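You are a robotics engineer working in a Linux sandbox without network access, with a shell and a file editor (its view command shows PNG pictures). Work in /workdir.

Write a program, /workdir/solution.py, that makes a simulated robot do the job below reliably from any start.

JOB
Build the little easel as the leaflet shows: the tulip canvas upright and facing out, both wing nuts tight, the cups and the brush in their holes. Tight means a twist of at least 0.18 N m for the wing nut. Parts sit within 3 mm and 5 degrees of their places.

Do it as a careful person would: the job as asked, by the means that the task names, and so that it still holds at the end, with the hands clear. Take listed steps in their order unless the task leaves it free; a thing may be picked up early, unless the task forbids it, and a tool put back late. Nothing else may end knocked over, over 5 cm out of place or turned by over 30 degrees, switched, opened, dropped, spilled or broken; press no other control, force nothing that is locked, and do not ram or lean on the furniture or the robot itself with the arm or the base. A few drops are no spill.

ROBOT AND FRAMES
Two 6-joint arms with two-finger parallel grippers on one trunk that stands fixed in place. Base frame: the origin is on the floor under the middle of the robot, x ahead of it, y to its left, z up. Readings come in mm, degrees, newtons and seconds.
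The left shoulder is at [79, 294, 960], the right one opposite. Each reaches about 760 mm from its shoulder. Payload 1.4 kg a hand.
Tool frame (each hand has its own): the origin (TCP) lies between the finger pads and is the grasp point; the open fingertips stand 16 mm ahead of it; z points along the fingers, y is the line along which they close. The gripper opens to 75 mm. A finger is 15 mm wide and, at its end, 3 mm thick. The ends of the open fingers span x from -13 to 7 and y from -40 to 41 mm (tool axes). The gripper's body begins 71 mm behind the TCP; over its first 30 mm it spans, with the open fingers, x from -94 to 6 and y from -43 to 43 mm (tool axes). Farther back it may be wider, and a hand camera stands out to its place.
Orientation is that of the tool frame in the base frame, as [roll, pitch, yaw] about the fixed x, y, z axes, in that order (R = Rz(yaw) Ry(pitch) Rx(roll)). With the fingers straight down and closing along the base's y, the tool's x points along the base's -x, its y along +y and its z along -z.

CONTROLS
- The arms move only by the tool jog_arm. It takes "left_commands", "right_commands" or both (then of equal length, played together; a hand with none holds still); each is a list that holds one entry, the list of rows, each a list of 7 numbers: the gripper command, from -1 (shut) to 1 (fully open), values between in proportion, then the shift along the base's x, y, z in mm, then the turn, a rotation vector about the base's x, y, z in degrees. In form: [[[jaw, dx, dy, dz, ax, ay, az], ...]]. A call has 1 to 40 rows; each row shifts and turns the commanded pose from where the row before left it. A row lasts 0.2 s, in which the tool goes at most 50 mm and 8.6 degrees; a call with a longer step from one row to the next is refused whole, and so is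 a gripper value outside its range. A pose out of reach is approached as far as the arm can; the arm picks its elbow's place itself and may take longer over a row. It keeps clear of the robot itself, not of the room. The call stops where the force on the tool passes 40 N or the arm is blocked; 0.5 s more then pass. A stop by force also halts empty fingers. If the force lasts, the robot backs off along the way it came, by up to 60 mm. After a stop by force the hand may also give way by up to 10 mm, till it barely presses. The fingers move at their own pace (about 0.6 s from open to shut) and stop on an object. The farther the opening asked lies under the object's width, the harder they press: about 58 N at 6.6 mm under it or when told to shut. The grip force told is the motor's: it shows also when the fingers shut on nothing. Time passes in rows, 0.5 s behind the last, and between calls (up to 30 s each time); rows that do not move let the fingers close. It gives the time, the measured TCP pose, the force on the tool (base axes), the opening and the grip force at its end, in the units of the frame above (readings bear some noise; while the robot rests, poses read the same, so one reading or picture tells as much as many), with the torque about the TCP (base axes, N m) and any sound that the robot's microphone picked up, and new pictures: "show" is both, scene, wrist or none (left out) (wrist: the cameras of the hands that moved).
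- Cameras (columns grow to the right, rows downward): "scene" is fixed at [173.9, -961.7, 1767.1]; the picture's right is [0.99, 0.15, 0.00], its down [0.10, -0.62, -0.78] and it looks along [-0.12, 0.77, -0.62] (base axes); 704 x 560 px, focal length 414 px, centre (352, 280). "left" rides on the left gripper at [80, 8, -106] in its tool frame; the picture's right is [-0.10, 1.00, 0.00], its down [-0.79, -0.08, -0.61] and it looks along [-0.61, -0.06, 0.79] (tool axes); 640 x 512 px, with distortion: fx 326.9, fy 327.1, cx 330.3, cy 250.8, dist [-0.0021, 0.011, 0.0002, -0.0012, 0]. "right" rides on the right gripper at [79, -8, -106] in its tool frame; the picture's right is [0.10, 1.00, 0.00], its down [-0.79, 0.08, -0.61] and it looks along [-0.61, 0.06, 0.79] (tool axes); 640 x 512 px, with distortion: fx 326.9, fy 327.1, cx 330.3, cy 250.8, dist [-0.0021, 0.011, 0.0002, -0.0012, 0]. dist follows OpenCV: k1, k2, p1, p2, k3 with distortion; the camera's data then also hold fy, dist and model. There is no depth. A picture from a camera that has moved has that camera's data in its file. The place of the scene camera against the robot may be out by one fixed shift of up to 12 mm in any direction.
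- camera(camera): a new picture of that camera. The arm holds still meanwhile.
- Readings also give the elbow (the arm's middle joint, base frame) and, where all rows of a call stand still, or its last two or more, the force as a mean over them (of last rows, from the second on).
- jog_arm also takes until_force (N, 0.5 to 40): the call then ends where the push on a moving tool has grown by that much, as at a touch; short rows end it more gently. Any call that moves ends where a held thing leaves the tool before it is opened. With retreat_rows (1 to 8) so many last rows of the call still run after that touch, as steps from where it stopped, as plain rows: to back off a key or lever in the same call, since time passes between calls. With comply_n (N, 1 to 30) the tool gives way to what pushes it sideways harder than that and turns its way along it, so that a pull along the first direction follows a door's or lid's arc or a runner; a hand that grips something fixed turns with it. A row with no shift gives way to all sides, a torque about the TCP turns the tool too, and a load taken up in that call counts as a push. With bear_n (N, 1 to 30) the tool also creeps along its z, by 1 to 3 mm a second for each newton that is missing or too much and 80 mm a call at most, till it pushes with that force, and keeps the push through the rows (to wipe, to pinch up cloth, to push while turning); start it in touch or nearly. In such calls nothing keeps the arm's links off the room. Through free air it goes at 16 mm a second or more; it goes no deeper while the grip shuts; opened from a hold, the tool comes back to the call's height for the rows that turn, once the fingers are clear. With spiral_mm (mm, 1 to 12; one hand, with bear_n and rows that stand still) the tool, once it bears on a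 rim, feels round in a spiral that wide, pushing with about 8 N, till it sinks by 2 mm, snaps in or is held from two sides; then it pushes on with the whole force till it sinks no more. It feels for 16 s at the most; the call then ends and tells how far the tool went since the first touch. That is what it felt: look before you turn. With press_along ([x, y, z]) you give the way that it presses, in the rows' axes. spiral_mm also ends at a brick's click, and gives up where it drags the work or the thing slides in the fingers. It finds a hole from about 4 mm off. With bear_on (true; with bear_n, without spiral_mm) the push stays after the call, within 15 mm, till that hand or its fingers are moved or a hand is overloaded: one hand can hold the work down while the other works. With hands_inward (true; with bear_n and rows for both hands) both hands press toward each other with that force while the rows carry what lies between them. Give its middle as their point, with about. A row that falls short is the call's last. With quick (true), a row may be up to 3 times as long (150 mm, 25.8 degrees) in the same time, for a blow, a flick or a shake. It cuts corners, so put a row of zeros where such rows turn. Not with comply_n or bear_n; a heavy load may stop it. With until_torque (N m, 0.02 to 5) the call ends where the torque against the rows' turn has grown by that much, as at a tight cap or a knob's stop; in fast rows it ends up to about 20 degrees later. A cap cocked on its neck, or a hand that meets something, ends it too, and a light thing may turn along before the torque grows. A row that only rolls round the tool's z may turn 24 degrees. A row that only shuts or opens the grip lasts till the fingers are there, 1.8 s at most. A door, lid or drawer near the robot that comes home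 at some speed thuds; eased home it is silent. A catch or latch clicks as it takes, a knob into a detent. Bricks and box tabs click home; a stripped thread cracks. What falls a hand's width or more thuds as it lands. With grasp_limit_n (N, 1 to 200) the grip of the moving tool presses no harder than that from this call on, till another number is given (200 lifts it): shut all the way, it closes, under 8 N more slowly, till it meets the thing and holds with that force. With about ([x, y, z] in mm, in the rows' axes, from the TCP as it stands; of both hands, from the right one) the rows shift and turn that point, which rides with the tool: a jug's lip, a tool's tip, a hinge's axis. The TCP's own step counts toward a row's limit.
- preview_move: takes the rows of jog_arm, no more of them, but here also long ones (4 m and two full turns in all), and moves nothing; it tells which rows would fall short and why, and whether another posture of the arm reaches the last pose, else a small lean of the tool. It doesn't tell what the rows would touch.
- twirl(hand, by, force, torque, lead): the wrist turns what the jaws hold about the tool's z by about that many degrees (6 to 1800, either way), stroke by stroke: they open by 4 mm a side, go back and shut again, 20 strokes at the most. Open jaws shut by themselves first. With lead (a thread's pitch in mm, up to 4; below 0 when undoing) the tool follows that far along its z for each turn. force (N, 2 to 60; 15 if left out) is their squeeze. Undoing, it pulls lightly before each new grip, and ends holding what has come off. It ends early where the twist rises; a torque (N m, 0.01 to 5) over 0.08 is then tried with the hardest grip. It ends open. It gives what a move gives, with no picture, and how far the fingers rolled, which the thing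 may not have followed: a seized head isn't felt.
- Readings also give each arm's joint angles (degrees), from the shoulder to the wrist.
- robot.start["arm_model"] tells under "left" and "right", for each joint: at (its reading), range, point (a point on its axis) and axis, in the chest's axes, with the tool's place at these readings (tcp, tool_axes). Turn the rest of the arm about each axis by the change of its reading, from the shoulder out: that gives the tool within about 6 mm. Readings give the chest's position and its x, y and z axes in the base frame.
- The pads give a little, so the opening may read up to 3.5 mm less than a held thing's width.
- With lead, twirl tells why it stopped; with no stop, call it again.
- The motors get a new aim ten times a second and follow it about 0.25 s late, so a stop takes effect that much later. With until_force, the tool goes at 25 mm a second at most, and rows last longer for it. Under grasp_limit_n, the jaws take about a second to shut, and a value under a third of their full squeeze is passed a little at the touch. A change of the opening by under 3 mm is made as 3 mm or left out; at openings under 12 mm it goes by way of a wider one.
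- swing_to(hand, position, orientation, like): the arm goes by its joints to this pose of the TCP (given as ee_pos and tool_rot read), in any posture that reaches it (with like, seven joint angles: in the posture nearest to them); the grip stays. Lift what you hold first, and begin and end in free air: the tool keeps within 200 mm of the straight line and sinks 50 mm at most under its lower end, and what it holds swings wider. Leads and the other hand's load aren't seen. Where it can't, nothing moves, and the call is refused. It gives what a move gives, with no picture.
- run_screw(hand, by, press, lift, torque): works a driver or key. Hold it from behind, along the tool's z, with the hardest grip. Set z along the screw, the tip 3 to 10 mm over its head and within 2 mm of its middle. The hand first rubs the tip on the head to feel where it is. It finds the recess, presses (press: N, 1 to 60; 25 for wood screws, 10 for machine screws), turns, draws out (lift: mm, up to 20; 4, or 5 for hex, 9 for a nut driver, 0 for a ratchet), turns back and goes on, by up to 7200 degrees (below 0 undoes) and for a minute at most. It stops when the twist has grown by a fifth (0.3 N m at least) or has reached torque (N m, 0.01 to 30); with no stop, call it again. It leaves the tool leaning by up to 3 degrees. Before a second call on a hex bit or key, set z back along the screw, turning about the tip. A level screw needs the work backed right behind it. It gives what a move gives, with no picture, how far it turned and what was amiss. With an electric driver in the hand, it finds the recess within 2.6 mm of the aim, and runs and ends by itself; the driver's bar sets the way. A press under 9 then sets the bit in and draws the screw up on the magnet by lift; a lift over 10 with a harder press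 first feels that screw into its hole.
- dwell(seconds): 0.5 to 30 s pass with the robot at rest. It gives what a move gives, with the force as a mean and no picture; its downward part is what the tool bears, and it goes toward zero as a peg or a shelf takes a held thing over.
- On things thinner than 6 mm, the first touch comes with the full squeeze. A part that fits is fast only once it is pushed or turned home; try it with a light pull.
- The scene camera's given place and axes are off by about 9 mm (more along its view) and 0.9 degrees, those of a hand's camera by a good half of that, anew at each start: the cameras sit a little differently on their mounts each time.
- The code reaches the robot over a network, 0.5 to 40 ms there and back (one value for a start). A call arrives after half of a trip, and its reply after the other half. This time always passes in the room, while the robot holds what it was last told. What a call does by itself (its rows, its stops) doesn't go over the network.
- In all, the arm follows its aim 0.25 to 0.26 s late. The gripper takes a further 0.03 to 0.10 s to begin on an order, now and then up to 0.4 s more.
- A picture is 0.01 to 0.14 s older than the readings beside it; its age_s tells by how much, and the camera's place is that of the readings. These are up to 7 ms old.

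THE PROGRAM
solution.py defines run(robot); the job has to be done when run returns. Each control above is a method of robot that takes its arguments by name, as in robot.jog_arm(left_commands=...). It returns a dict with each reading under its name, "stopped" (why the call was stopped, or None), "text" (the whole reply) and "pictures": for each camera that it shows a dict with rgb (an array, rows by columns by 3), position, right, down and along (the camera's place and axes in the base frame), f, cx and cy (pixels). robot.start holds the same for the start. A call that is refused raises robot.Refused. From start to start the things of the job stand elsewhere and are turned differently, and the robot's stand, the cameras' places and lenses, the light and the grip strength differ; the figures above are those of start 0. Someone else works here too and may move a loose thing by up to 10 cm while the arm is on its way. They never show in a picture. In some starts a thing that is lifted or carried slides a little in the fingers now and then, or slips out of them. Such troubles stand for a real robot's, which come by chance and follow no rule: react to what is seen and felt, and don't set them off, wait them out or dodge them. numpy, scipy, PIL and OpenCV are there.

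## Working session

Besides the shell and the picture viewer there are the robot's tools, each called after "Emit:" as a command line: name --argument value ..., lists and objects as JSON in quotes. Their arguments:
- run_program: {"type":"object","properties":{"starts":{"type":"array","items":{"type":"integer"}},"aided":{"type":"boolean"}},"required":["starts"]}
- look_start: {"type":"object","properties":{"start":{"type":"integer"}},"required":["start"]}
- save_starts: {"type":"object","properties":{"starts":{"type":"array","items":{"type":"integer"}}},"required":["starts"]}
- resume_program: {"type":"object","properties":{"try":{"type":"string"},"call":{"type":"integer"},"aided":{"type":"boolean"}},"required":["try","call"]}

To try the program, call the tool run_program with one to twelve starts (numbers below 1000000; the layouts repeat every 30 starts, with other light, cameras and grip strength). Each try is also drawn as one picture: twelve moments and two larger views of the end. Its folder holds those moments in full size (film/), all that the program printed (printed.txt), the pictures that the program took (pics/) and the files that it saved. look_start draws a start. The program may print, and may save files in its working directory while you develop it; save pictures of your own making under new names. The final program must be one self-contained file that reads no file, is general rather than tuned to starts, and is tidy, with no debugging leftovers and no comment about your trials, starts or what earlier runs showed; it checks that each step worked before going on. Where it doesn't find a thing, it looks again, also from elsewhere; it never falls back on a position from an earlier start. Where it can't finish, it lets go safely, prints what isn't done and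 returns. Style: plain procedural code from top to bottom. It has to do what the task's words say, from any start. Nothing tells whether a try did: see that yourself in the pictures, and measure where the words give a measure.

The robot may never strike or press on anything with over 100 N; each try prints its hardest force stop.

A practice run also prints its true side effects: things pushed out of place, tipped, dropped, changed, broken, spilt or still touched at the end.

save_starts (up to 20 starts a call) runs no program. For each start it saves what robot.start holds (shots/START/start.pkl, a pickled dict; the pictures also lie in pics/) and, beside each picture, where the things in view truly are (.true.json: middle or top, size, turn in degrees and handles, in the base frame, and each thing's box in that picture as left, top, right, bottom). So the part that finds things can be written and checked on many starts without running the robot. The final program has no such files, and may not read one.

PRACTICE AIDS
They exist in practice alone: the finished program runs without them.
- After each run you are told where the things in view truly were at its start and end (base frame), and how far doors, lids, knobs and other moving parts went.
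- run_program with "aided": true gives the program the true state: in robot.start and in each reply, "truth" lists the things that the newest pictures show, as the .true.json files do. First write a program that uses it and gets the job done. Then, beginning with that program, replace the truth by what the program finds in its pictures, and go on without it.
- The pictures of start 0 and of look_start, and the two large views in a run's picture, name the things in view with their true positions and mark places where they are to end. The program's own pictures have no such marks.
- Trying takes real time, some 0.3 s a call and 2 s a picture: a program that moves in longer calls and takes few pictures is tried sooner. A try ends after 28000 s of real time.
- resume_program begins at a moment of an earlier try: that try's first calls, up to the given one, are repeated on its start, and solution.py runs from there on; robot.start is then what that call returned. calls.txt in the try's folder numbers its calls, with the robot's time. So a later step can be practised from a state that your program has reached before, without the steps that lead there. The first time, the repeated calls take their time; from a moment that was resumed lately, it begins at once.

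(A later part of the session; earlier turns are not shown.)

```bash
cd /workdir; cat src/ctl.py src/plan.py
```

```text
# ---------------------------------------------------------------- moving

def reading(hand):
    now = S['now']
    return frame(now[hand + '_ee_pos'], Rotation.from_euler('xyz', now[hand + '_tool_rot'], degrees=True).as_matrix())


def angles(hand):
    return joints(hand, reading(hand))[0]


def tool(hand):
    return true_pose(hand, angles(hand))


def opening(hand):
    return S['now'][hand + '_opening']


def send(hand, aims, width=None, **options):
    """Plays the aims (commanded poses) row by row. True if the call ran to its end."""
    if width is not None:
        S['jaw'][hand] = float(np.clip(width / 37.5 - 1, -1, 1))
    for first in range(0, len(aims), 40):
        part = np.concatenate([[S['aim'][hand]], aims[first:first + 40]])
        rows = [[S['jaw'][hand]] + row for row in gap(part[:-1], part[1:]).tolist()]
        S['now'] = S['robot'].jog_arm(**{hand + '_commands': [rows]}, **options)
        short = S['now']['stopped'] or 'out of reach' in S['now']['text']
        log_call(hand, part, options)
        S['aim'][hand] = reading(hand) if short else part[-1]
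        if short:
            return False
    return True


def in_rows(hand, path, pace):
    """Cuts a path of joint angles into commanded poses, at most pace mm and degrees apart."""
    aims = [S['aim'][hand]]
    for a, b in zip([joints(hand, aims[0])[0]] + list(path[:-1]), path):
        count = int(np.abs(b - a).max() / 9) + 1
        while True:
            poses = np.concatenate([aims[-1:], forward(hand, np.linspace(a, b, count + 1)[1:])])
            steps = gap(poses[:-1], poses[1:])
            excess = max(norm(steps[:, :3]).max() / pace[0], norm(steps[:, 3:]).max() / pace[1])
            if excess <= 1:
                break
            count = int(count * excess) + 1
        aims += list(poses[1:])
    return np.array(aims[1:])


def set_grip(hand, width, rows=3, **options):
    send(hand, np.array([S['aim'][hand]] * rows), width, **options)


def commanded(hand):
    return joints(hand, S['aim'][hand])[0]


def note_lag(hand):
    """Learns, in free air, how far the soft joints stay behind their command."""
    S['lag'][hand] = np.clip(commanded(hand) - angles(hand), -3, 3)


def leverage(hand, q, point):
    """For each joint, the shift (m) of a point of the tool and its turn, per radian."""
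    links = chain(hand, q)
    axes = joint_axes(hand, links)
    arms = apply(links[6], point)[..., None, :] - np.stack([link[..., :3, 3] for link in links[:6]], -2)
    return np.concatenate([np.cross(axes, arms) / 1000, axes], -1)


def drive(hand, poses, push=(0, 0, 0), point=(0, 0, 0), pace=(30, 6), **options):
    """Takes the tool through true poses, commanding it so far beyond them that its point pushes with push (N)."""
    q = solve_arm(hand, np.asarray(poses))[0]
    q = q + S['lag'][hand] + leverage(hand, q, point)[..., :3] @ np.asarray(push, float) / STIFFNESS
    S['goal'][hand] = poses[-1]
    return send(hand, in_rows(hand, np.clip(q, Q_LOW + 0.5, Q_HIGH - 0.5), pace), **options)


def glide(hand, T, step=12.0, **options):
    """Goes straight to T, in rows of step mm at most."""
    way = gap(S['goal'][hand], T)
    count = int(max(norm(way[:3]) / step, norm(way[3:]) / 5)) + 1
    return drive(hand, between(S['goal'][hand], T, count), **options)


def off_by(hand, T, point):
    return apply(tool(hand), point) - apply(T, point)


def settle(hand, T, point=(0, 0, 0), within=0.5, way=UP, tries=6):
    """Goes to T through free air and corrects till the point is within so many mm, three times that along the way."""
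    for attempt in range(tries):
        glide(hand, T)
        note_lag(hand)
        off = off_by(hand, T, point)
        if norm(off - way * (off @ way) * 2 / 3) < within:
            break
    log('  settle', attempt + 1, off)


def felt(hand, point):
    """The force (N) and torque (N m) that the tool's point puts on what it touches."""
    q = angles(hand)
    return np.linalg.lstsq(leverage(hand, q, point), (commanded(hand) - q - S['lag'][hand]) * STIFFNESS, rcond=None)[0]


# ---------------------------------------------------------------- calibration

def look(hand):
    """A picture of the hand's camera, with the camera's pose and the hand itself masked out."""
    reply = S['robot'].camera(camera=hand)
    view = make_view(reply['pictures'][hand])
    view.update(hand=hand, q=angles(hand), opening=opening(hand))
    view['pose'] = camera_pose(hand, view['q'])
    view['blocked'] = cover(view, gripper(round(view['opening'])), inv(S['mount'][hand]), 3)
    log_view(view, reply)
    return view


def misses(sights, marks):
    out = np.zeros((len(sights), 6))
    for hand in SIDE:
        own = [i for i, sight in enumerate(sights) if sight['hand'] == hand]
        if own:
            q, C, mark = (np.array([sights[i][key] for i in own]) for key in ('q', 'C', 'mark'))
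            out[own] = untwist(inv(marks[mark]) @ camera_pose(hand, q) @ C)
    return out


def note_sight(view, result, mark):
    """Keeps a measured pose of something that stands still, for the arm's calibration."""
    slop = adjoint(inv(S['mount'][view['hand']] @ result['C'])) * [0.5, 0.5, 0.5, 0.12, 0.12, 0.12]
    spread = np.linalg.inv(result['info'] + np.eye(6) * 1e-3) + slop @ slop.T
    S['sights'].append({'hand': view['hand'], 'q': view['q'], 'C': result['C'], 'mark': mark,
                        'weight': np.linalg.inv(np.linalg.cholesky(spread))})


def calibrate():
    """Adjusts both arms' errors and the places of the things seen till all sights agree."""
    sights, size = S['sights'], len(ARM_USUAL)
    weights = np.array([sight['weight'] for sight in sights])
    own = np.array([sight['mark'] for sight in sights])
    for scale in (30, 8, 4, 3):
        marks = np.array(S['marks'])
        miss = misses(sights, marks)
        J = np.zeros((len(sights), 6, 2 * size + 3 * len(marks)))
        for k in range(size):
            for hand in SIDE:
                S['errors'][hand][k] += 0.01
            change = (misses(sights, marks) - miss) / 0.01
            for i, hand in enumerate(SIDE):
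                S['errors'][hand][k] -= 0.01
                J[:, :, i * size + k] = change * np.array([sight['hand'] == hand for sight in sights])[:, None]
        for k, step in enumerate(np.eye(3) * 0.01):
            J[np.arange(len(sights)), :, 2 * size + 3 * own + k] = (misses(sights, nudged(marks, step)) - miss) / 0.01
        miss = (weights @ miss[..., None])[..., 0]
        trust = 1 / np.sqrt(1 + (norm(miss) / scale) ** 2)
        J = ((weights @ J) * trust[:, None, None]).reshape(6 * len(sights), -1)
        hold = 1 / np.concatenate([ARM_SPREAD, ARM_SPREAD, np.full(3 * len(marks), 100.0)]) ** 2
        away = np.concatenate([S['errors'][hand] - ARM_USUAL for hand in SIDE] + [np.zeros(3 * len(marks))])
        step = -np.linalg.solve(J.T @ J + np.diag(hold), J.T @ (miss * trust[:, None]).ravel() + hold * away)
        for i, hand in enumerate(SIDE):
            S['errors'][hand] += step[i * size:(i + 1) * size]
        S['marks'] = list(nudged(marks, step[2 * size:].reshape(-1, 3)))
    log('calibrate', len(sights), np.sort(norm(miss))[[len(miss) // 2, -1]], *[S['errors'][hand].round(1) for hand in SIDE])


def nudged(T, step):
    """The pose slid over the table and turned about its own origin by step (x, y, yaw)."""
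    step = np.asarray(step, float)
    return frame(T[..., :3, 3] + step * [1, 1, 0], (rz(step[..., 2]) @ T)[..., :3, :3])


def begin(robot):
    S.clear()
    S.update(robot=robot, now=robot.start, sights=[], marks=[], jaw={hand: 1.0 for hand in SIDE},
             errors={hand: ARM_USUAL.copy() for hand in SIDE}, mount={hand: mount(hand) for hand in SIDE})
    S.update(aim={hand: reading(hand) for hand in SIDE}, goal={hand: tool(hand) for hand in SIDE},
             lag={hand: np.zeros(6) for hand in SIDE}, things={}, placed={}, held=None, blank={})


def find_camera(hand):
    views = []
    for width in (30, 50, 75):
        set_grip(hand, width, 4)
        views.append(look(hand))
        views[-1]['blocked'][:] = 0
    S['mount'][hand], support = find_mount(hand, views)
    S['blank'][hand] = {key: views[-1][key] for key in ('hand', 'fx', 'fy', 'cx', 'cy', 'dist')}
    S['blank'][hand]['blocked'] = cover(views[-1], gripper(75), inv(S['mount'][hand]), 3)
    log('mount', hand, untwist(inv(mount(hand)) @ S['mount'][hand]), support)


# ---------------------------------------------------------------- keeping clear

def bounds(model):
    """The model's bodies as boxes (low and high corner) in its own frame."""
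    return np.array([(body['corners'].min(0), body['corners'].max(0)) for body in model['solids']])


@functools.lru_cache(200)
def hand_balls(width):
    """The hand with its camera as balls (x, y, z, radius) in the tool frame."""
    rows = [(14.5, 1.5, -3.5, 2), (8, 2, -10, 3), (0, 2.8, -17, 3), (-10, 3.8, -25, 4), (-22, 6, -33, 3), (-35, 9, -41, 3),
            (-48, 11.5, -53, 3), (-66, 13, -80, 4)]
    balls = [(x, s * (width / 2 + r), z, r) for z, r, back, count in rows for x in np.linspace(back, 5.6 - r, count) for s in (-1, 1)]
    balls += [(x, y, -82, 21) for x in (-76, -44, -12) for y in (-27, 0, 27)]
    balls += [(-48, 0, -125, 40), (-46, 0, -160, 42), (0, 0, -122, 13), (25, 0, -122, 13), (50, 0, -122, 13)]
    return np.array(balls)


def fill(model, size=17.0):
    """Balls that cover a model."""
    balls = []
    for low, high in bounds(model):
        counts = np.ceil((high - low) / size).astype(int)
        cell = (high - low) / counts
        balls += [(*(low + cell * (np.array(i) + 0.5)), norm(cell) / 2) for i in np.ndindex(*counts)]
    return np.array(balls)


def arm_balls(hand, q, width, load=None):
    """The centres (stack, ball, xyz) and radii of the balls that make up the arm, its hand and its load."""
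    links = frame(S['errors'][hand][12:15]) @ np.array(chain(hand, true_joints(hand, q)))
    own = np.vstack([hand_balls(round(width)), [*apply(S['mount'][hand], (0, 0, -11)), 14]] + ([] if load is None else [load]))
    centres = [apply(links[6], own[:, :3]), apply(links[4], [(0, 0, 0), (52, 0, 0), (0, 0, 74)]),
               apply(links[2], [(0, 0, 0), (65, 0, 55), (125, 0, 60), (185, 0, 60)])]
    return np.concatenate(centres, -2), np.concatenate([own[:, 3], [42, 36, 45, 48, 42, 40, 40]])


def boxes_of(model, pose):
    return [(inv(pose), low, high) for low, high in bounds(model)]


def obstacles(hand, skip=()):
    """Boxes for all that the arm has to keep off, but the table top and the things named in skip."""
    boxes = [(np.eye(4), np.array(low, float), np.array(high, float)) for low, high in ROBOT]
    for name, thing in S['things'].items():
        if name not in skip:
            boxes += boxes_of(thing['model'], thing['pose'])
    other = OTHER[hand]
    centres, radii = arm_balls(other, angles(other), opening(other))
    return boxes + [(np.eye(4), c - r, c + r) for c, r in zip(centres, radii) if r > 13]


def room(centres, radii, boxes, cap=40.0):
    """The least distance (at most cap) from each stack's balls to the boxes."""
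    least = np.full(len(centres), cap)
    lows, highs = (centres - radii[:, None]).min(1) - cap, (centres + radii[:, None]).max(1) + cap
    for T, low, high in boxes:
        middle, half = apply(inv(T), (low + high) / 2), np.abs(T[:3, :3].T) @ (high - low) / 2
        near = np.nonzero(((middle + half > lows) & (middle - half < highs)).all(1))[0]
        if len(near):
            out = np.abs(apply(T, centres[near]) - (low + high) / 2) - (high - low) / 2
            distance = norm(np.maximum(out, 0)) + np.minimum(out.max(-1), 0) - radii
            least[near] = np.minimum(least[near], distance.min(1))
    return least


def clearance(hand, q, width, boxes, load=None, floor=TABLE):
    centres, radii = arm_balls(hand, q, width, load)
    height = centres[..., 2] - radii - floor
    return np.minimum(room(centres, radii, boxes), (height + np.where(radii < 4, 8, 0)).min(1))


def route(hand, start, goal, width, boxes, load=None):
    """Joint angles to pass on a free way from start to goal, or None."""
    ends = np.array([start, goal])
    tight = clearance(hand, ends, width, boxes, load, TABLE + 35) - 1.5
    places = true_pose(hand, ends)

    def free(path):
        path = [start] + path
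        q = np.vstack([np.linspace(a, b, int((np.abs(b - a) * LEVERS).sum() / 14) + 2) for a, b in zip(path, path[1:])])
        gone = norm(true_pose(hand, q)[:, None, :3, 3] - places[:, :3, 3])
        return (clearance(hand, q, width, boxes, load, TABLE + 35) >= np.minimum(22, (tight + 0.15 * gone).min(1))).all()

    def lifted(T, height):
        return np.clip(solve_arm(hand, shift(z=height) @ T)[0], Q_LOW + 4, Q_HIGH - 4)

    if free([goal]):
        return [goal]
    for level in np.arange(places[:, 2, 3].min() + 40, 1180, 40):
        path = [lifted(T, level - T[2, 3]) for T in places if level > T[2, 3]] + [goal]
        if free(path):
            return path
    chance = np.random.default_rng(0)
    for attempt in range(150):
        first, last = (lifted(T, chance.uniform(0, 150)) for T in places)
        middle = (first + last) / 2 + chance.normal(0, 1, 6) * [15, 15, 15, 20, 15, 20] - [0, 20, 0, 0, 0, 0]
        path = [first, np.clip(middle, Q_LOW + 4, Q_HIGH - 4), last, goal]
        if free(path):
            return path
    return None


LEVERS = np.array([7, 7, 6, 4, 3, 2])
ROBOT = [((-150, -436, 795), (163, 436, 860)), ((-60, -60, 860), (60, 60, 1800)),
         ((5, 245, 860), (115, 355, 1010)), ((5, -355, 860), (115, -245, 1010))]
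```

```bash
cd /workdir; cat src/work.py
```

```text
# ---------------------------------------------------------------- going places

class Trouble(Exception):
    """A step did not work out; the text says how."""


def load_of(hand):
    held = S['held']
    if held is None or held['hand'] != hand:
        return None
    balls = fill(held['model'])
    return np.column_stack([apply(held['pose'], balls[:, :3]), balls[:, 3]])


def travel(hand, T, width=None):
    """Takes the tool to T on a way that is free of all that is known."""
    goal = solve_arm(hand, T)[0]
    load = load_of(hand)
    path = route(hand, angles(hand), goal, max(opening(hand), width or 0), obstacles(hand), load)
    if path is None:
        raise Trouble('no free way for the ' + hand + ' arm')
    S['goal'][hand] = T
    path = np.clip(np.array(path) + S['lag'][hand], Q_LOW + 0.5, Q_HIGH - 0.5)
    aims = in_rows(hand, path, (42, 7.5) if load is None else (30, 6))
    if len(aims) > 1:
        aims = np.concatenate([aims[:-1], between(aims[-2], aims[-1], 6)[[2, 4, 5]]])
    if not send(hand, aims, width):
        S['goal'][hand] = tool(hand)
        raise Trouble('the ' + hand + ' arm was stopped on its way')
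    note_lag(hand)


def posture(hand, x, y, z, yaw, pitch):
    """A tool pose given for the left hand, mirrored for the right one."""
    return shift(x, SIDE[hand] * y, z) @ rz(SIDE[hand] * yaw) @ ry(-pitch) @ frame(R=DOWN)


def park(hand):
    T = posture(hand, 250, 480, 1000, 30, 10)
    if norm(gap(tool(hand), T)[:3]) > 30:
        travel(hand, T, 75)


def effort(hand, poses, width, boxes, least=2.0):
    """How awkward it is to pass through poses (stations, candidates, 4, 4); infinite where it can't be done."""
    q, slack = solve_arm(hand, poses)
    slack = slack.min(0)
    cost = np.full(len(slack), np.inf)
    for some in np.array_split(np.nonzero(slack > 3)[0], len(slack) // 3000 + 1):
        if len(some):
            free = clearance(hand, q[:, some].reshape(-1, 6), width, boxes).reshape(len(q), -1).min(0)
            cost[some] = np.where(free > least, 8 / (slack[some] - 1) + 5 / np.maximum(free, 1), np.inf)
    return cost


# ---------------------------------------------------------------- looking closely

def firmness(pose, shifts, turns):
    """A prior in a model's own frame, from spreads along and about the axes that its pose is given in."""
    R = np.kron(np.eye(2), pose[:3, :3])
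    return R.T @ np.diag(1 / np.square([*shifts, *turns])) @ R


def in_front(view, name):
    """The other things, as they might hide this one in the view."""
    others = [(thing['model'], inv(view['pose']) @ thing['pose']) for key, thing in S['things'].items() if key != name]
    if S['held'] and S['held']['name'] != name:
        others.append((S['held']['model'], inv(view['pose']) @ tool(S['held']['hand']) @ S['held']['pose']))
    return others


def sight(view, name, reach=0, slack=4.0):
    """Fits a thing that rests on the table to the view, near where it was last seen."""
    thing, others = S['things'][name], in_front(view, name)
    prior = inv(view['pose']) @ thing['pose']
    start = best_shift(view, thing['model'], prior, reach, others) if reach else prior
    hold = firmness(thing['pose'], (slack, slack, 1.0), (0.3, 0.3, slack))
    result = fit(view, thing['model'], start, hold, others, (6, 4, 2.5, 1.5, 1, 0.8) if reach else (2.5, 1.5, 1, 0.8), prior)
    result['pose'] = view['pose'] @ result['C']
    log_fit(view, name, thing['model'], result, others, gap(thing['pose'], result['pose']))
    return result


def sight_held(view, reach=0):
    """Fits the held part's pose in the hand."""
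    held = S['held']
    to_camera = inv(view['pose']) @ true_pose(view['hand'], view['q'])
    others, prior = in_front(view, held['name']), to_camera @ held['pose']
    start = best_shift(view, held['model'], prior, reach, others) if reach else prior
    hold = firmness(held['pose'], (2, 0.6, 2), (1, 3, 1))
    result = fit(view, held['model'], start, hold, others, (6, 4, 2.5, 1.5, 1, 0.8) if reach else (2.5, 1.5, 1, 0.8), prior)
    result['pose'] = inv(to_camera) @ result['C']
    log_fit(view, 'held ' + held['name'], held['model'], result, others, gap(held['pose'], result['pose']))
    return result


def lookouts(hand, point, distance, boxes, count=500):
    """Tool poses, in free air and within reach, from which the hand's camera sees the point."""
    chance = np.random.default_rng(len(S['sights']))
    heading = np.degrees(np.arctan2(point[1] - 300 * SIDE[hand], point[0] - 60))
    turn = rz(heading + chance.uniform(-110, 110, count)) @ ry(chance.uniform(-60, 20, count)) @ rx(chance.uniform(-30, 30, count))
    poses = frame(point) @ turn @ frame(R=DOWN) @ shift(0.37 * distance - 80, 0, 106 - 0.93 * distance)
    return poses[np.isfinite(effort(hand, poses[None], 75, boxes, 25)) & (poses[:, 2, 3] > TABLE + 80)]


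def study_base(hand, count):
    """Looks at the base from postures unlike those before, which teaches the arm's errors."""
    for _ in range(count):
        poses = lookouts(hand, S['things']['base']['pose'][:3, 3], 250, obstacles(hand))
        if len(poses) == 0:
            return
        before = np.array([np.zeros(6)] + [s['q'] for s in S['sights'] if s['hand'] == hand])
        travel(hand, poses[norm(solve_arm(hand, poses)[0][:, None] - before).min(1).argmax()], 75)
        view = look(hand)
        result = fit(view, BASE, best_shift(view, BASE, inv(view['pose']) @ S['marks'][-1], 25), [15, 15, 15, 4, 4, 4],
                     in_front(view, 'base'), (6, 4, 2.5, 1.5, 1, 0.8))
        log_fit(view, 'study', BASE, result, (), gap(S['marks'][-1], view['pose'] @ result['C']))
        if result['support'] > 0.75 and result['count'] > 100:
            note_sight(view, result, len(S['marks']) - 1)
            calibrate()
            S['things']['base']['pose'] = S['marks'][-1]


# ---------------------------------------------------------------- choosing a grip

def grip_poses(kind):
    return np.array([grip['pose'] for grip in KINDS[kind]['grips']])


def wide(kind, askew=0.0):
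    """The opening with which the fingers come down on a part, when turned askew to it by so many degrees."""
    a = np.radians(abs(askew))
    return (KINDS[kind]['grips'][0]['width'] + 24 * np.sin(a)) / np.cos(a) + (13 if kind == 'base' else 16 - 8 * (a > 0))


def pick_costs(hand, name, poses, askew=0.0, skip=()):
    """For each pose of the part and each grip: the least cost of taking it so, and the tool's pose for that."""
    kind = S['things'][name]['kind']
    G, same = grip_poses(kind), KINDS[kind]['same']
    T = poses[:, None, None] @ same[:, None] @ G
    pads = apply(T, PAD[:3, 3])
    T = frame(pads) @ rz(askew) @ frame(-pads) @ T
    lifts = shift(z=np.array([0, 20, HOVER]))
    cost = np.full(T.shape[:3], np.inf)
    some = (T[..., 2, 2] < -0.4) & (np.abs(T[..., 2, 1]) < 0.2) & (wide(kind, askew) <= 75)
    cost[some] = effort(hand, lifts[:, None] @ T[some], wide(kind, askew), obstacles(hand, [name, *skip]))
    best = cost.argmin(1)
    index = np.arange(len(poses))[:, None], best, np.arange(len(G))
    return cost[index], T[index]


def place_costs(hand, step, skip):
    """For each grip: the least cost of putting the part in its place with it, and the part's goal in the base for that."""
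    kind = step['kind']
    G, width = grip_poses(kind), KINDS[kind]['grips'][0]['width']
    goals = step['goal'] @ (spins(rz, 15) if kind == 'nut' else KINDS[kind]['same'])
    stations = [shift(z=3) if kind == 'washer' else np.eye(4)] + [frame(step['out'] * step['lead'] * f) for f in (0.3, 0.6, 1)]
    stations = S['things']['base']['pose'] @ np.array(stations + [frame(step['hover'])])
    T = stations[:, None, None] @ goals[:, None] @ G
    cost = effort(hand, T.reshape(len(stations), -1, 4, 4), min(width + 8, 75), obstacles(hand, skip), 1.2).reshape(T.shape[1:3])
    return cost.min(0), goals[cost.argmin(0)]


def own_costs(kind):
    """The grips' own costs; infinite for those in which the hand would meet the part itself."""
    balls = np.vstack([hand_balls(round(wide(kind))), [87, 0, -115, 24]])
    free = room(apply(grip_poses(kind), balls[:, :3]), balls[:, 3], boxes_of(KINDS[kind]['model'], np.eye(4)))
    return np.array([grip['cost'] for grip in KINDS[kind]['grips']]) + np.where(free > 2, 0, np.inf)


def free_spots(name, keep_off=(), count=240):
    """Poses in which the part could rest on the table with room about it."""
    thing = S['things'][name]
    rest, balls = KINDS[thing['kind']]['rest'], fill(thing['model'], 30)
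    rest = frame(-apply(rest, balls[:, :3].mean(0)) * [1, 1, 0]) @ rest
    chance = np.random.default_rng(len(S['placed']))
    x, y, yaw = chance.uniform([240, -520, 0], [520, 520, 360], (3000, 3)).T
    poses = shift(x, y, TABLE) @ rz(yaw) @ rest
    centres = apply(poses, balls[:, :3])
    near, low, high = S['table']
    inside = ((centres[..., :2] > [near + 35, low + 35]).all(-1) & (centres[..., 1] < high - 35)).all(1)
    free = room(centres, balls[:, 3], obstacles('left', [name]) + list(keep_off), 45) * inside
    order = np.argsort(-free, kind='stable')[:count]
    return poses[order[free[order] > 8]]


def next_move(name, step, skip=(), keep_off=()):
    """The cheapest next move of the part: into the easel, or to a spot on the table from which it gets there.

    Without a step the part is only put out of the way, clear of the boxes keep_off.
    """
    thing = S['things'][name]
    kind = thing['kind']
    own = own_costs(kind)

    def both(function, *arguments):
        return [np.array(part) for part in zip(*[function(hand, *arguments) for hand in SIDE])]

    def move(cost, T, askew=0.0, **target):
        side, grip = np.unravel_index(cost.argmin(), cost.shape)
        return dict(name=name, cost=cost.min(), hand=list(SIDE)[side], grip=KINDS[kind]['grips'][grip], T=T[side, 0, grip], askew=askew,
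                    **{key: value[side, grip] for key, value in target.items()})

    take, T = both(pick_costs, name, thing['pose'][None], 0.0, skip)
    moves = []
    if step:
        finish, goals = both(place_costs, step, [name, *skip])
        moves.append(move(take[:, 0] + own + finish, T, goal=goals))
        if moves[0]['cost'] < 5 or np.isinf(finish + own).all():
            return moves[0]
    spots = free_spots(name, keep_off)
    at_spot, tools = both(pick_costs, name, spots)
    at_spot, rest = at_spot + own, np.zeros(len(spots))
    if step:
        for _ in range(3):
            rest = (at_spot + finish[:, None]).min((0, 2)) + 3
            finish = np.minimum(finish, (at_spot + rest[:, None]).min(1))
    onward = at_spot + rest[:, None]
    spot = np.take_along_axis(tools, onward.argmin(1)[:, None, :, None, None], 1)[:, 0] @ inv(grip_poses(kind))
    moves.append(move(take[:, 0] + onward.min(1), T, spot=spot))
    for askew in (8, -8, 16, -16, 25, -25, 35, -35, 45, -45):
        if min(m['cost'] for m in moves) > 9 + abs(askew) / 8:
            take, T = both(pick_costs, name, thing['pose'][None], askew, skip)
            moves.append(move(take[:, 0] + onward.min(1) + 2 + abs(askew) / 8, T, askew, spot=spot))
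    return min(moves, key=lambda m: m['cost'])


HOVER = 45.0


# ---------------------------------------------------------------- taking and putting

def retreat(hand, distance=HOVER):
    """Draws the open hand straight back to where it has most room."""
    T, boxes = tool(hand), obstacles(hand)
    ways = unit([UP, UP - T[:3, 2], -T[:3, 2], -T[:3, 2] * [1, 1, 0.2]])
    q, slack = solve_arm(hand, frame(ways * np.linspace(0.15, 1, 6)[:, None, None] * distance) @ T)
    free = clearance(hand, q.reshape(-1, 6), opening(hand), boxes).reshape(6, -1)
    score = np.minimum(free.min(0), 3) * 10 + free[-1] + 10 * np.minimum(slack.min(0), 0)
    S['goal'][hand] = T
    glide(hand, frame(ways[score.argmax()] * distance) @ T, 8)
    note_lag(hand)


def pick(move):
    """Takes a part as planned, after a close look at it."""
    hand, name, T, grip = (move[key] for key in ('hand', 'name', 'T', 'grip'))
    thing = S['things'][name]
    kind = KINDS[thing['kind']]
    park(OTHER[hand])
    travel(hand, shift(z=HOVER) @ T, 75)
    result = sight(look(hand), name, 14)
    if result['support'] < 0.6:
        raise Trouble('the ' + name + ' is not where it was')
    slid = gap(thing['pose'], result['pose'])
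    T = nudged(thing['pose'], [*slid[:2], slid[5]]) @ inv(thing['pose']) @ T
    T = shift(z=slid[2]) @ T
    thing['pose'] = nudged(thing['pose'], [*slid[:2], slid[5]])
    glide(hand, shift(z=22) @ T, width=wide(thing['kind'], move['askew']))
    note_lag(hand)
    settle(hand, shift(z=6) @ T, PAD[:3, 3], 1.2, tries=3)
    settle(hand, T, PAD[:3, 3], 0.8, tries=2)
    set_grip(hand, 0, 2, grasp_limit_n=kind.get('force', 200))
    log('gripped', name, opening(hand), S['now'][hand + '_gripper_force'], off_by(hand, T, PAD[:3, 3]))
    if not -4.5 < opening(hand) - grip['width'] < 2:
        set_grip(hand, wide(thing['kind'], move['askew']))
        retreat(hand)
        raise Trouble('the fingers missed the ' + name)
    S['held'] = dict(S['things'].pop(name), name=name, hand=hand, pose=inv(grip['pose']), width=opening(hand))
    glide(hand, shift(z=HOVER) @ T, 8)
    note_lag(hand)
    result = sight_held(look(hand), 6)
    if result['support'] > 0.6:
        S['held']['pose'] = result['pose']


def let_go(hand):
    held = S['held']
    set_grip(hand, min(held['width'] + 10, 75))
    S['held'] = None
    return held


def lowest(model, pose):
    return min(apply(pose, body['corners'])[:, 2].min() for body in model['solids'])


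def put_down(hand, pose):
    """Sets the held part down on the table at pose."""
    T = pose @ inv(S['held']['pose'])
    travel(hand, shift(z=HOVER) @ T)
    settle(hand, shift(z=6) @ T, PAD[:3, 3], 1.5, tries=2)
    glide(hand, shift(z=-1) @ T, 3)
    held = let_go(hand)
    S['things'][held['name']] = {'kind': held['kind'], 'model': held['model'], 'pose': pose}
    retreat(hand)


def easel_parts(step):
    """The models, in the base's frame, of what the step's part fits into and of the rest of the easel."""
    members = {'base': (BASE, np.eye(4)), **S['placed']}
    mates = [name for name, (model, pose) in members.items() if name.split()[0] == step['mate']
             and (step['mate'] != 'upright' or pose[0, 3] * step['goal'][0, 3] >= 0)]
    rest = [member for name, member in members.items() if name not in mates]
    return joined(*[members[name] for name in mates]), {'solids': joined(*rest)['solids'] if rest else []}


def around(view, step, mate, rest):
    """What may hide the held part and what may hide its mate, placed in the view."""
    held, back = S['held'], inv(view['pose'])
    hand, W = back @ tool(held['hand']), back @ S['things']['base']['pose']
    others = [(thing['model'], back @ thing['pose']) for name, thing in S['things'].items()
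              if name != 'base' and norm(thing['pose'][:2, 3] - S['things']['base']['pose'][:2, 3]) < 330] + [(rest, W)]
    if view['hand'] != held['hand']:
        others.append((bulky(round(opening(held['hand'])), held['hand']), hand))
    return others + [(mate, W)], others + [(held['model'], hand @ held['pose'])]


def slop(C, point):
    """The spread, in a model's frame, that a fit has beyond its own reckoning: most along the line of sight."""
    line = (inv(C)[:3, 3] - point) * 0.008
    spread = np.diag(np.square([0.1] * 3 + [0.15] * 3))
    spread[:3, :3] += np.outer(line, line)
    return spread


def edge_info(view, model, C, others):
    points, tangents, _ = contour(view, model, C, others)
    if len(points) < 8:
        return np.zeros((6, 6))
    J = slope(view, C, points, image_edges(view, C, points, tangents)[1])
    return J.T @ J / 4


def watch(step, goal, poses):
    """Takes the free hand to where its camera best sees the held part meet its place."""
    held, W = S['held'], S['things']['base']['pose']
    hand, mate, rest = OTHER[held['hand']], *easel_parts(step)
    tips = np.array(step['tips'], float)
    point = apply(W @ frame(step['out'] * step['lead']) @ goal, tips.mean(0))
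    boxes = obstacles(hand)
    for T in poses:
        centres, radii = arm_balls(held['hand'], solve_arm(held['hand'], T)[0][None], 75, load_of(held['hand']))
        boxes += [(np.eye(4), c - r, c + r) for c, r in zip(centres[0], radii) if r > 10]
    options = np.concatenate([lookouts(hand, point, distance, boxes)[:25] for distance in (200, 250, 310)])
    part = tool(held['hand']) @ held['pose']
    own = unit((inv(part) @ camera_pose(held['hand'], angles(held['hand'])))[:3, 3] - tips.mean(0))
    known = np.diag(1 / np.square([2.0] * 6))
    known[:3, :3] += (np.eye(3) - np.outer(own, own)) / 0.6 ** 2
    across = np.eye(3) - np.outer(step['out'], step['out']) * 0.8
    doubts = []
    for T in options:
        view = dict(S['blank'][hand], pose=T @ S['mount'][hand])
        for_part, for_mate = around(view, step, mate, rest)
        C, E, X = inv(view['pose']) @ part, inv(view['pose']) @ W, adjoint(inv(part) @ W)
        spread = X @ np.linalg.inv(edge_info(view, mate, E, for_mate) + EASEL_KNOWN) @ X.T + slop(C, tips.mean(0))
        info = edge_info(view, held['model'], C, for_part)
        spread = np.linalg.inv(known + np.linalg.solve(np.eye(6) + info @ spread, info))
        at_tips = [across @ goal[:3, :3] @ adjoint(frame(-tip))[:3] for tip in tips]
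        doubts.append(np.sqrt(max(np.trace(A @ spread @ A.T) for A in at_tips)))
    for k in np.argsort(doubts)[:4]:
        try:
            travel(hand, options[k], 75)
            log('watch', len(options), np.sort(doubts)[[0, len(doubts) // 2]], options[k][:3, 3])
            return [hand]
        except Trouble:
            continue
    return []


def line_up(step, hands):
    """Measures how the held part stands to its place in the easel, with the cameras of these hands."""
    held, W = S['held'], S['things']['base']['pose']
    mate, rest = easel_parts(step)
    X = inv(W) @ tool(held['hand']) @ held['pose']
    total, pull = firmness(held['pose'], (2.5, 1.5, 2.5), (1.5, 3, 1.5)), np.zeros(6)
    hold, seen = total.copy(), 0
    for hand in hands:
        view = look(hand)
        for_part, for_mate = around(view, step, mate, rest)
        prior = inv(view['pose']) @ W
        easel = fit(view, mate, best_shift(view, mate, prior, 4, for_mate), EASEL_KNOWN, for_mate, (2.5, 1.5, 1, 0.8), prior)
        log_fit(view, 'mate', mate, easel, for_mate, untwist(inv(prior) @ easel['C']))
        if easel['support'] < 0.45:
            easel.update(C=prior, info=np.zeros((6, 6)))
        prior = easel['C'] @ X
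        part = fit(view, held['model'], best_shift(view, held['model'], prior, 6, for_part), hold, for_part, prior=prior)
        log_fit(view, held['name'], held['model'], part, for_part, untwist(inv(prior) @ part['C']))
        if part['support'] > 0.45:
            A = adjoint(inv(X))
            spread = A @ np.linalg.inv(easel['info'] + EASEL_KNOWN) @ A.T + slop(part['C'], np.mean(step['tips'], 0))
            damp = np.linalg.inv(np.eye(6) + part['info'] @ spread)
            total += damp @ part['info']
            pull += damp @ (part['info'] + hold) @ untwist(inv(prior) @ part['C'])
            seen += easel['support'] >= 0.45
    change = np.linalg.solve(total, pull)
    log('line_up', seen, change, np.sqrt(np.diag(np.linalg.inv(total))))
    held['pose'] = held['pose'] @ twist(change)
    return seen


EASEL_KNOWN = np.diag(1 / np.square([1.5, 1.5, 1.0, 0.3, 0.3, 0.5]))


def insert(hand, step, goal):
    """Brings the held part to its place in the easel and pushes it home."""
    base, held, lead = S['things']['base'], S['held'], step['lead']
    out = base['pose'][:3, :3] @ step['out']
    T = base['pose'] @ goal @ inv(held['pose'])
    travel(hand, frame(base['pose'][:3, :3] @ step['hover']) @ T)
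    hands = [hand] + watch(step, goal, [T, frame(out * lead) @ T])
    for height in (7, 4):
        line_up(step, hands)
        T = base['pose'] @ goal @ inv(held['pose'])
        tip = apply(held['pose'], np.mean(step['tips'], 0))
        settle(hand, frame(out * (lead + height)) @ T, tip, 1.0, out, 3)
    settle(hand, frame(out * (lead + 2.5)) @ T, tip, 0.35, out)
    checkpoint()
    glide(hand, frame(out * max(lead - 5, -1)) @ T, 1.5)
    log('entered?', off_by(hand, T, tip), lead, felt(hand, tip))
    if off_by(hand, T, tip) @ out > lead - 2.2 and lead > 3:
        across = np.linalg.svd(out[None])[2][1:]
        a = np.linspace(0, 1, 37)[1:]
        spiral = np.stack([np.cos(a * 6 * np.pi), np.sin(a * 6 * np.pi)], 1) * (1 + 5 * a[:, None]) @ across
        drive(hand, frame(out * (lead - 5) + np.vstack([spiral, np.zeros((3, 3))])) @ T, -out * 0.7, tip)
        log('spiral', off_by(hand, T, tip), lead, felt(hand, tip))
    off = off_by(hand, T, tip)
    if off @ out > lead - 2.2 and lead > 3:
        look(hand)
        raise Trouble('the ' + held['name'] + ' did not go in')
    T = frame(off - out * (off @ out)) @ T
    glide(hand, frame(-out * 1.0) @ T, 5)
    log('home?', off_by(hand, T, tip), felt(hand, tip))
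    for force in step['force']:
        drive(hand, [T] * 3, -out * force, tip, (4, 2))
        log('pushed', force, off_by(hand, T, tip), gap(T, tool(hand))[3:], felt(hand, tip), S['now'][hand + '_force'])
    drive(hand, [tool(hand)] * 2, pace=(5, 2))
    log('eased', off_by(hand, T, tip), felt(hand, tip))


def add_to_easel(name, model, goal):
    S['placed'][name] = (model, goal)
    S['things']['base']['model'] = joined((BASE, np.eye(4)), *S['placed'].values())


def step(kind, mate, place, lead, hover, tips=((0, 0, 0),), out=UP, force=(2, 5)):
    return dict(kind=kind, mate=mate, goal=shift(*place), lead=lead, hover=np.array(hover, float), tips=tips, out=np.array(out, float), force=force)


ENDS = [(x, 0, 0) for x in POSTS]
STEPS = ([step('upright', 'base', (x, 35, 0), 18, (0, 0, 48), [(0, 0, -18)]) for x in POSTS[::-1]]
         + [step('peg', 'upright', (x, 27.2, 22), 20, (0, -42, 18), [(0, 20, 0)], (0, -1, 0), (1.5, 3)) for x in POSTS]
         + [step('ledge', 'upright', (0, 35, 29), 131, (0, 0, 178), ENDS), step('canvas', 'ledge', (0, 16.3, 42), 13, (0, -22, 42), ENDS),
            step('clamp', 'upright', (0, 35, 132), 28, (0, 0, 75), ENDS), step('crossbar', 'upright', (0, 35, 160), 23, (0, 0, 48), ENDS)]
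         + [step('washer', 'upright', (x, 35, 175), 8, (0, 0, 33), force=()) for x in POSTS]
         + [step('nut', 'upright', (x, 35, 174), 9, (0, 0, 34)) for x in POSTS]
         + [step('cup', 'base', (x, -50, -16), 16, (0, 0, 45)) for x in (-45, 45)] + [step('brush', 'base', (103, -48, -16), 16, (0, 0, 45))])
```

```bash
cd /workdir; cat src/dev2.py src/t5.py src/t6.py dev.py sf.py tools_m.py; ls tmp runs | head -150
```

```text
TRUE={'easel base':('base',(0,0,-13)),'easel upright':('upright',(0,0,82.5)),'ledge peg':('peg',(0,-1,0)),'canvas ledge':('ledge',(0,-10.25,13)),'tulip canvas':('canvas',(0,0,45)),
'canvas clamp':('clamp',(0,-14.6,6)),'easel crossbar':('crossbar',(0,0,6)),'washer':('washer',(0,0,1)),'wing nut':('nut',(0,0,8)),'dipper cup':('cup',(0,0,21)),'red paintbrush':('brush',(0,0,65))}
def things_from_truth(tr):
    out={}
    for t in tr:
        if t['name'] not in TRUE: continue
        kind,c=TRUE[t['name']]; P=shift(*t['centre'])@rz(t['yaw'])@(ry(90) if kind=='upright' else np.eye(4))@inv(frame(c))
        name=kind if kind not in('upright','peg','washer','nut','cup') else kind+(' 2' if kind+' 1' in out else ' 1')
        out[name]=dict(kind=kind,model=KINDS[kind]['model'],pose=P)
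    b,c=out['brush']['pose'][:3,3],out['canvas']['pose'][:3,3]
    out['rack']=dict(kind='rack',model=RACK,pose=shift(b[0],b[1],TABLE)); out['stand']=dict(kind='stand',model=STAND,pose=shift(c[0],c[1],TABLE)@rz(-90))
    out['leaflet']=dict(kind='leaflet',model=shape(10,block(-5,100,-230,230,0,80),block(40,200,-230,230,80,170),block(90,200,-230,230,170,270)),pose=shift(b[0]+105,b[1]+230,TABLE))
    S['table']=(b[0]-348,b[1]-400,b[1]+800)
    return out
SURVEY = [(400, 370, 1020, 5, 25), (300, 330, 1000, 0, 0), (300, 200, 990, -90, 0), (330, 110, 1000, -80, 22), (400, 110, 1020, -15, 25), (310, 100, 990, -20, 0)]
def survey_truth():
    tr={}; views=[]
    for t in S['robot'].start['truth']: tr[t['name'],tuple(t['centre'])]=t
    park('right')
    for h in SIDE:
        park(h); find_camera(h)
        for p in SURVEY:
            travel(h,posture(h,*p)); views.append(look(h))
            for t in D['truth']: tr[t['name'],tuple(t['centre'])]=t
        park(h)
    S['things']=things_from_truth(tr.values()); S['marks']=[S['things']['base']['pose']]; log(list(S['things']))
    for rnd in range(2):
        S['sights']=[]
        for v in views:
            v['pose']=camera_pose(v['hand'],v['q']); C=inv(v['pose'])@S['marks'][0]
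            if rnd==0: C=best_shift(v,BASE,C,45)
            r=fit(v,BASE,C,[30,30,30,8,8,8],widths=(8,6,4,2.5,1.5,1,.8))
            if r['support']>.75 and r['count']>100: note_sight(v,r,0)
        calibrate()
    for h in SIDE: study_base(h,3); park(h)
    d=S['marks'][0]@inv(things_from_truth(tr.values())['base']['pose']); log('frame',gap(things_from_truth(tr.values())['base']['pose'],S['marks'][0]))
    for n,t in S['things'].items():
        if n!='base': t['pose']=d@t['pose']
def do_step(st):
    names=[n for n,t in S['things'].items() if t['kind']==st['kind']]
    for tries in range(4):
        m=min([next_move(n,st) for n in names],key=lambda m:m['cost']); names=[m['name']]; h=m['hand']
        log('=== MOVE',m['name'],h,m['cost'],m['askew'],'goal' in m)
        if np.isinf(m['cost']): raise Trouble('no plan')
        pick(m)
        if 'goal' in m:
            insert(h,st,m['goal']); held=let_go(h); add_to_easel(held['name'],held['model'],m['goal']); retreat(h)
            look(OTHER[h]); log_truth(); park(h); checkpoint(); return
        put_down(h,m['spot'])
def run(robot):
    begin(robot); survey_truth(); checkpoint()
    try:
        for st in STEPS[:8]: do_step(st)
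    except Trouble as e: print('trouble',e); log('TROUBLE',e)
    print('calls',D['n'],'cpu',time.process_time()-D['t0'])
def run(robot):
    begin(robot); h='left'; park('right'); rng=np.random.default_rng(0); find_camera(h)
    b=[t for t in robot.start['truth'] if t['name']=='easel base'][0]; W=shift(*b['centre'])@shift(z=13)@rz(b['yaw'])
    T=posture(h,430,130,830,0,10); q=joints(h,T)[0]; send(h,in_rows(h,[q],(30,6)))
    v=look(h); r=fit(v,BASE,best_shift(v,BASE,inv(v['pose'])@W,45),[30,30,30,8,8,8],widths=(8,6,4,2.5,1.5,1,.8)); S['r']=r; log(r['support'],r['count'])
    W=v['pose']@r['C']; M=inv(tool(h))@v['pose']; T0=tool(h); R0=reading(h); first=[]
    def rep(tag):
        rp=robot.camera(camera=h); p=rp['pictures'][h]; v=make_view(p); v['blocked']=S['blank'][h]['blocked']
        r=S['r']=fit(v,BASE,S['r']['C'],[5,5,5,2,2,2],widths=(6,4,2.5,1.5,1,.8))
        if not first: first.append(np.array(p['position']))
        a=S['now'][h+'_joint angles']; 
        log(tag,'seen',gap(T0,W@inv(r['C'])@inv(M))[:3],'read',gap(T0,tool(h))[:3],'cam',np.array(p['position'])-first[0],'joints',gap(R0,forward(h,np.delete(a,2)))[:3],'cmd',gap(T,S['aim'][h])[:3])
    rep('0'); rep('0')
    for i in range(8):
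        send(h,(frame(rng.normal(0,.05,3))@T)[None]); rep('tiny')
    for i in range(5):
        A=frame(rng.normal(0,2,3)+[0,0,12])@T; send(h,A[None]); send(h,(shift(z=6)@T)[None]); send(h,between(shift(z=6)@T,T,6)); rep('down')
    for amp in (.8,.5):
      for i in range(6):
        A=frame(rng.normal(0,4,3))@T; send(h,A[None]); per=2; n=16
        send(h,forward(h,q+amp*(np.linspace(1,0,n)*np.cos(np.arange(n)*2*np.pi/per))[:,None]*np.array([.5,1,-1,1,1,1]))); rep('dith')
import sys,os,glob
os.chdir('/workdir')
for f in ('kin','vis','models','parts','ctl','plan','find'):
    if os.path.exists(f'src/{f}.py'): exec(compile(open(f'src/{f}.py').read(),f'src/{f}.py','exec'))
from tools_m import *
np.set_printoptions(precision=2,suppress=True,linewidth=180)
def campose(p): return frame(p['position'],Rotation.from_matrix(np.array([p['right'],p['down'],p['along']]).T).as_matrix())
def draw(view,items,scale=3,crop=None,pad=15,flip=True):
    im=view['rgb'][:,:,::-1].astype(np.uint8); uvs=[]
    for model,C,*o in items:
        pts,_,_=contour(view,model,C,*o); uvs.append(project(view,apply(C,pts)))
    if crop is None:
        a=np.vstack(uvs); crop=(max(0,int(a[:,0].min()-pad)),max(0,int(a[:,1].min()-pad)),int(a[:,0].max()+pad),int(a[:,1].max()+pad))
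    im=im[crop[1]:crop[3],crop[0]:crop[2]]
    if scale>50: scale=scale/max(im.shape[:2])
    im=cv2.resize(im,None,fx=scale,fy=scale,interpolation=cv2.INTER_CUBIC)
    for k,uv in enumerate(uvs):
        for u,v in (uv-crop[:2]+0.5)*scale-0.5: cv2.circle(im,(int(u*8),int(v*8)),8,((255,255,0),(255,0,255),(0,255,0),(0,0,255))[k%4],-1,cv2.LINE_AA,3)
    return np.ascontiguousarray(im[::-1,::-1]) if flip else im
def rectify(view,C,x0,x1,y0,y1,z,s=6,grid=10):
    g=np.stack(np.meshgrid(x0+(np.arange((x1-x0)*s))/s,y1-np.arange((y1-y0)*s)/s,[z]),-1)[:,:,0]
    im=sample(view['rgb'],project(view,apply(C,g)))[:,:,::-1].astype(np.uint8).copy(); ov=im.copy()
    for x in range(int(np.ceil(x0/grid))*grid,x1,grid):
        cv2.line(ov,((x-x0)*s,0),((x-x0)*s,9999),(255,255,255),1); cv2.putText(im,str(x),((x-x0)*s+1,10),0,0.35,(255,255,0),1)
    for y in range(int(np.ceil(y0/grid))*grid,y1,grid):
        cv2.line(ov,(0,(y1-y)*s),(9999,(y1-y)*s),(255,255,255),1); cv2.putText(im,str(y),(0,(y1-y)*s-1),0,0.35,(255,255,0),1)
    return cv2.addWeighted(im,0.75,ov,0.25,0)
import json
def run_views(d):
    """views of a run (lazy): list of dicts with 'file'"""
    vs=loadall(d+'/views.pk'); fs=[f for f in sorted(glob.glob(d+'/pics/*.png')) if not os.path.basename(f).startswith('000_') and ('left.png' in f or 'right.png' in f)]
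    if len(fs)!=len(vs): print('count mismatch',len(fs),len(vs))
    for v,f in zip(vs,fs): v['file']=f
    return vs
def full(v):
    w=make_view({'rgb':cv2.imread(v['file'])[:,:,::-1],'f':v['fx'],'fy':v['fy'],'cx':v['cx'],'cy':v['cy'],'dist':v['dist']}); w.update(v)
    w['blocked']=cover(w,gripper(round(v['opening'])),inv(v['mount']),3); return w
def rd(r,h): return frame(r[h+'_ee_pos'],Rotation.from_euler('xyz',r[h+'_tool_rot'],degrees=True).as_matrix())
def log(*a): pass
def truth_pose(t):
    c=np.array(t['centre'],float); n=t['name']; T=shift(*c)@rz(t['yaw'])
    return T
def calibrated(d,verbose=False):
    """survey views of a run, calibrated against the base (found by truth)"""
    vs=[full(v) for v in run_views(d)]
    S.clear(); S.update(sights=[],errors={h:ARM_USUAL.copy() for h in SIDE},mount={})
    for v in vs: S['mount'][v['hand']]=v['mount']
    tr={}
    for v in vs:
        for t in v['truth'] or []: tr[(t['name'],tuple(t['centre']))]=t
    b=[t for t in tr.values() if t['name']=='easel base'][0]
    S['marks']=[truth_pose(b)@shift(z=13)]
    vs=[v for v in vs if v['opening']>70]
    for rnd in range(2):
        S['sights']=[]
        for v in vs:
            v['pose']=camera_pose(v['hand'],v['q']); C=inv(v['pose'])@S['marks'][0]
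            if rnd==0: C=best_shift(v,BASE,C,45)
            r=fit(v,BASE,C,[30,30,30,8,8,8],widths=(8,6,4,2.5,1.5,1,.8))
            if verbose: print(v['n'],r['count'],round(r['support'],2))
            if r['support']>.75 and r['count']>100: note_sight(v,r,0)
        calibrate()
    for v in vs: v['pose']=camera_pose(v['hand'],v['q'])
    return vs,list(tr.values())
def show_fits(d,ns,out='tmp/a.png',cols=3,size=480,pad=25,crop=True):
    fs=loadall(d+'/fits.pk'); vs={v['n']:v for v in run_views(d)}; ims=[]
    for n in ns:
        im=cv2.imread(vs[n]['file']); own=[f for f in fs if f['n']==n]
        a=np.vstack([f['uv'] for f in own]+[np.zeros((0,2))])
        c=(max(0,int(a[:,0].min()-pad)),max(0,int(a[:,1].min()-pad)),int(a[:,0].max()+pad),int(a[:,1].max()+pad)) if len(a) and crop else (0,0,640,512)
        im=im[c[1]:c[3],c[0]:c[2]]; sc=size/max(im.shape[:2]); im=cv2.resize(im,None,fx=sc,fy=sc,interpolation=cv2.INTER_CUBIC)
        for k,f in enumerate(own):
            for u,v in (f['uv']-c[:2]+0.5)*sc-0.5: cv2.circle(im,(int(u*8),int(v*8)),6,((255,255,0),(255,0,255),(0,255,0),(0,0,255))[k%4],-1,cv2.LINE_AA,3)
        im=np.ascontiguousarray(im[::-1,::-1]); cv2.putText(im,'%d %s'%(n,vs[n]['hand'][0]),(3,14),0,0.5,(0,255,255),1); ims.append(im)
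    montage(ims,out,cols)
exec(open('/workdir/dev.py').read())
a=sys.argv[1:]; d=sorted(glob.glob('runs/'+a[0]+'*'))[0] if not os.path.isdir('runs/'+a[0]) else 'runs/'+a[0]
opt=dict(x.split('=') for x in a[1:] if '=' in x)
show_fits(d,[int(x) for x in a[1:] if '=' not in x],**{k:int(v) for k,v in opt.items()})
import cv2, numpy as np, sys
def montage(files, out, cols=3, rot=False, scale=1.0, crop=None):
    ims=[]
    for f in files:
        im=cv2.imread(f) if isinstance(f,str) else f
        if crop: im=im[crop[1]:crop[3],crop[0]:crop[2]]
        if rot: im=im[::-1,::-1]
        im=cv2.resize(im,None,fx=scale,fy=scale,interpolation=cv2.INTER_CUBIC if scale>1 else cv2.INTER_AREA)
        if isinstance(f,str): cv2.putText(im,f.split('/')[-1][:-4],(3,14),0,0.5,(0,255,255),1)
        ims.append(im)
    h=max(i.shape[0] for i in ims); w=max(i.shape[1] for i in ims)
    rows=(len(ims)+cols-1)//cols
    M=np.zeros((rows*h,cols*w,3),np.uint8)
    for k,im in enumerate(ims): M[k//cols*h:k//cols*h+im.shape[0],k%cols*w:k%cols*w+im.shape[1]]=im
    cv2.imwrite(out,M)
import pickle, glob
def load(f):
    return pickle.load(open(f,'rb'))
def bgr(f):
    d=load(f); im=np.ascontiguousarray(d['pic']['rgb'][:,:,::-1]); return im
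def pk(files,out,cols=3,scale=1.0,crop=None,rot=True):
    ims=[]
    for f in files:
        im=bgr(f)
        if crop: im=im[crop[1]:crop[3],crop[0]:crop[2]]
        if rot: im=im[::-1,::-1]
        im=cv2.resize(im,None,fx=scale,fy=scale,interpolation=cv2.INTER_CUBIC if scale>1 else cv2.INTER_AREA)
        cv2.putText(im,f.split('/')[-1][:-4],(3,14),0,0.5,(0,255,255),1); ims.append(im)
    montage(ims,out,cols)
def loadall(f):
    out=[]
    with open(f,'rb') as fh:
        while True:
            try: out.append(pickle.load(fh))
            except EOFError: return out
runs:
003_start1
004_start2
005_start2
006_start2
007_start2
008_start2
009_start0
009_start11
009_start12
009_start15
009_start3
009_start7
010_start2
011_start17
012_start35
012_start38
012_start47
012_start48
012_start50
012_start52
012_start54
012_start56
012_start57
012_start58
013_start63
013_start75
014_start75
015_start75

tmp:
a.png
b.png
c.png
c2.py
cal.pk
f1.py
f2.py
f3.py
f4.py
k1.py
k2.py
k3.py
k4.py
m1.py
m2.py
m3.py
m4.py
m5.py
metro.py
mounts.pk
n1.py
n2.py
p1.py
p2.py
rect.py
s2.pk
t.py
w1.py
w2.py
w3.py
```

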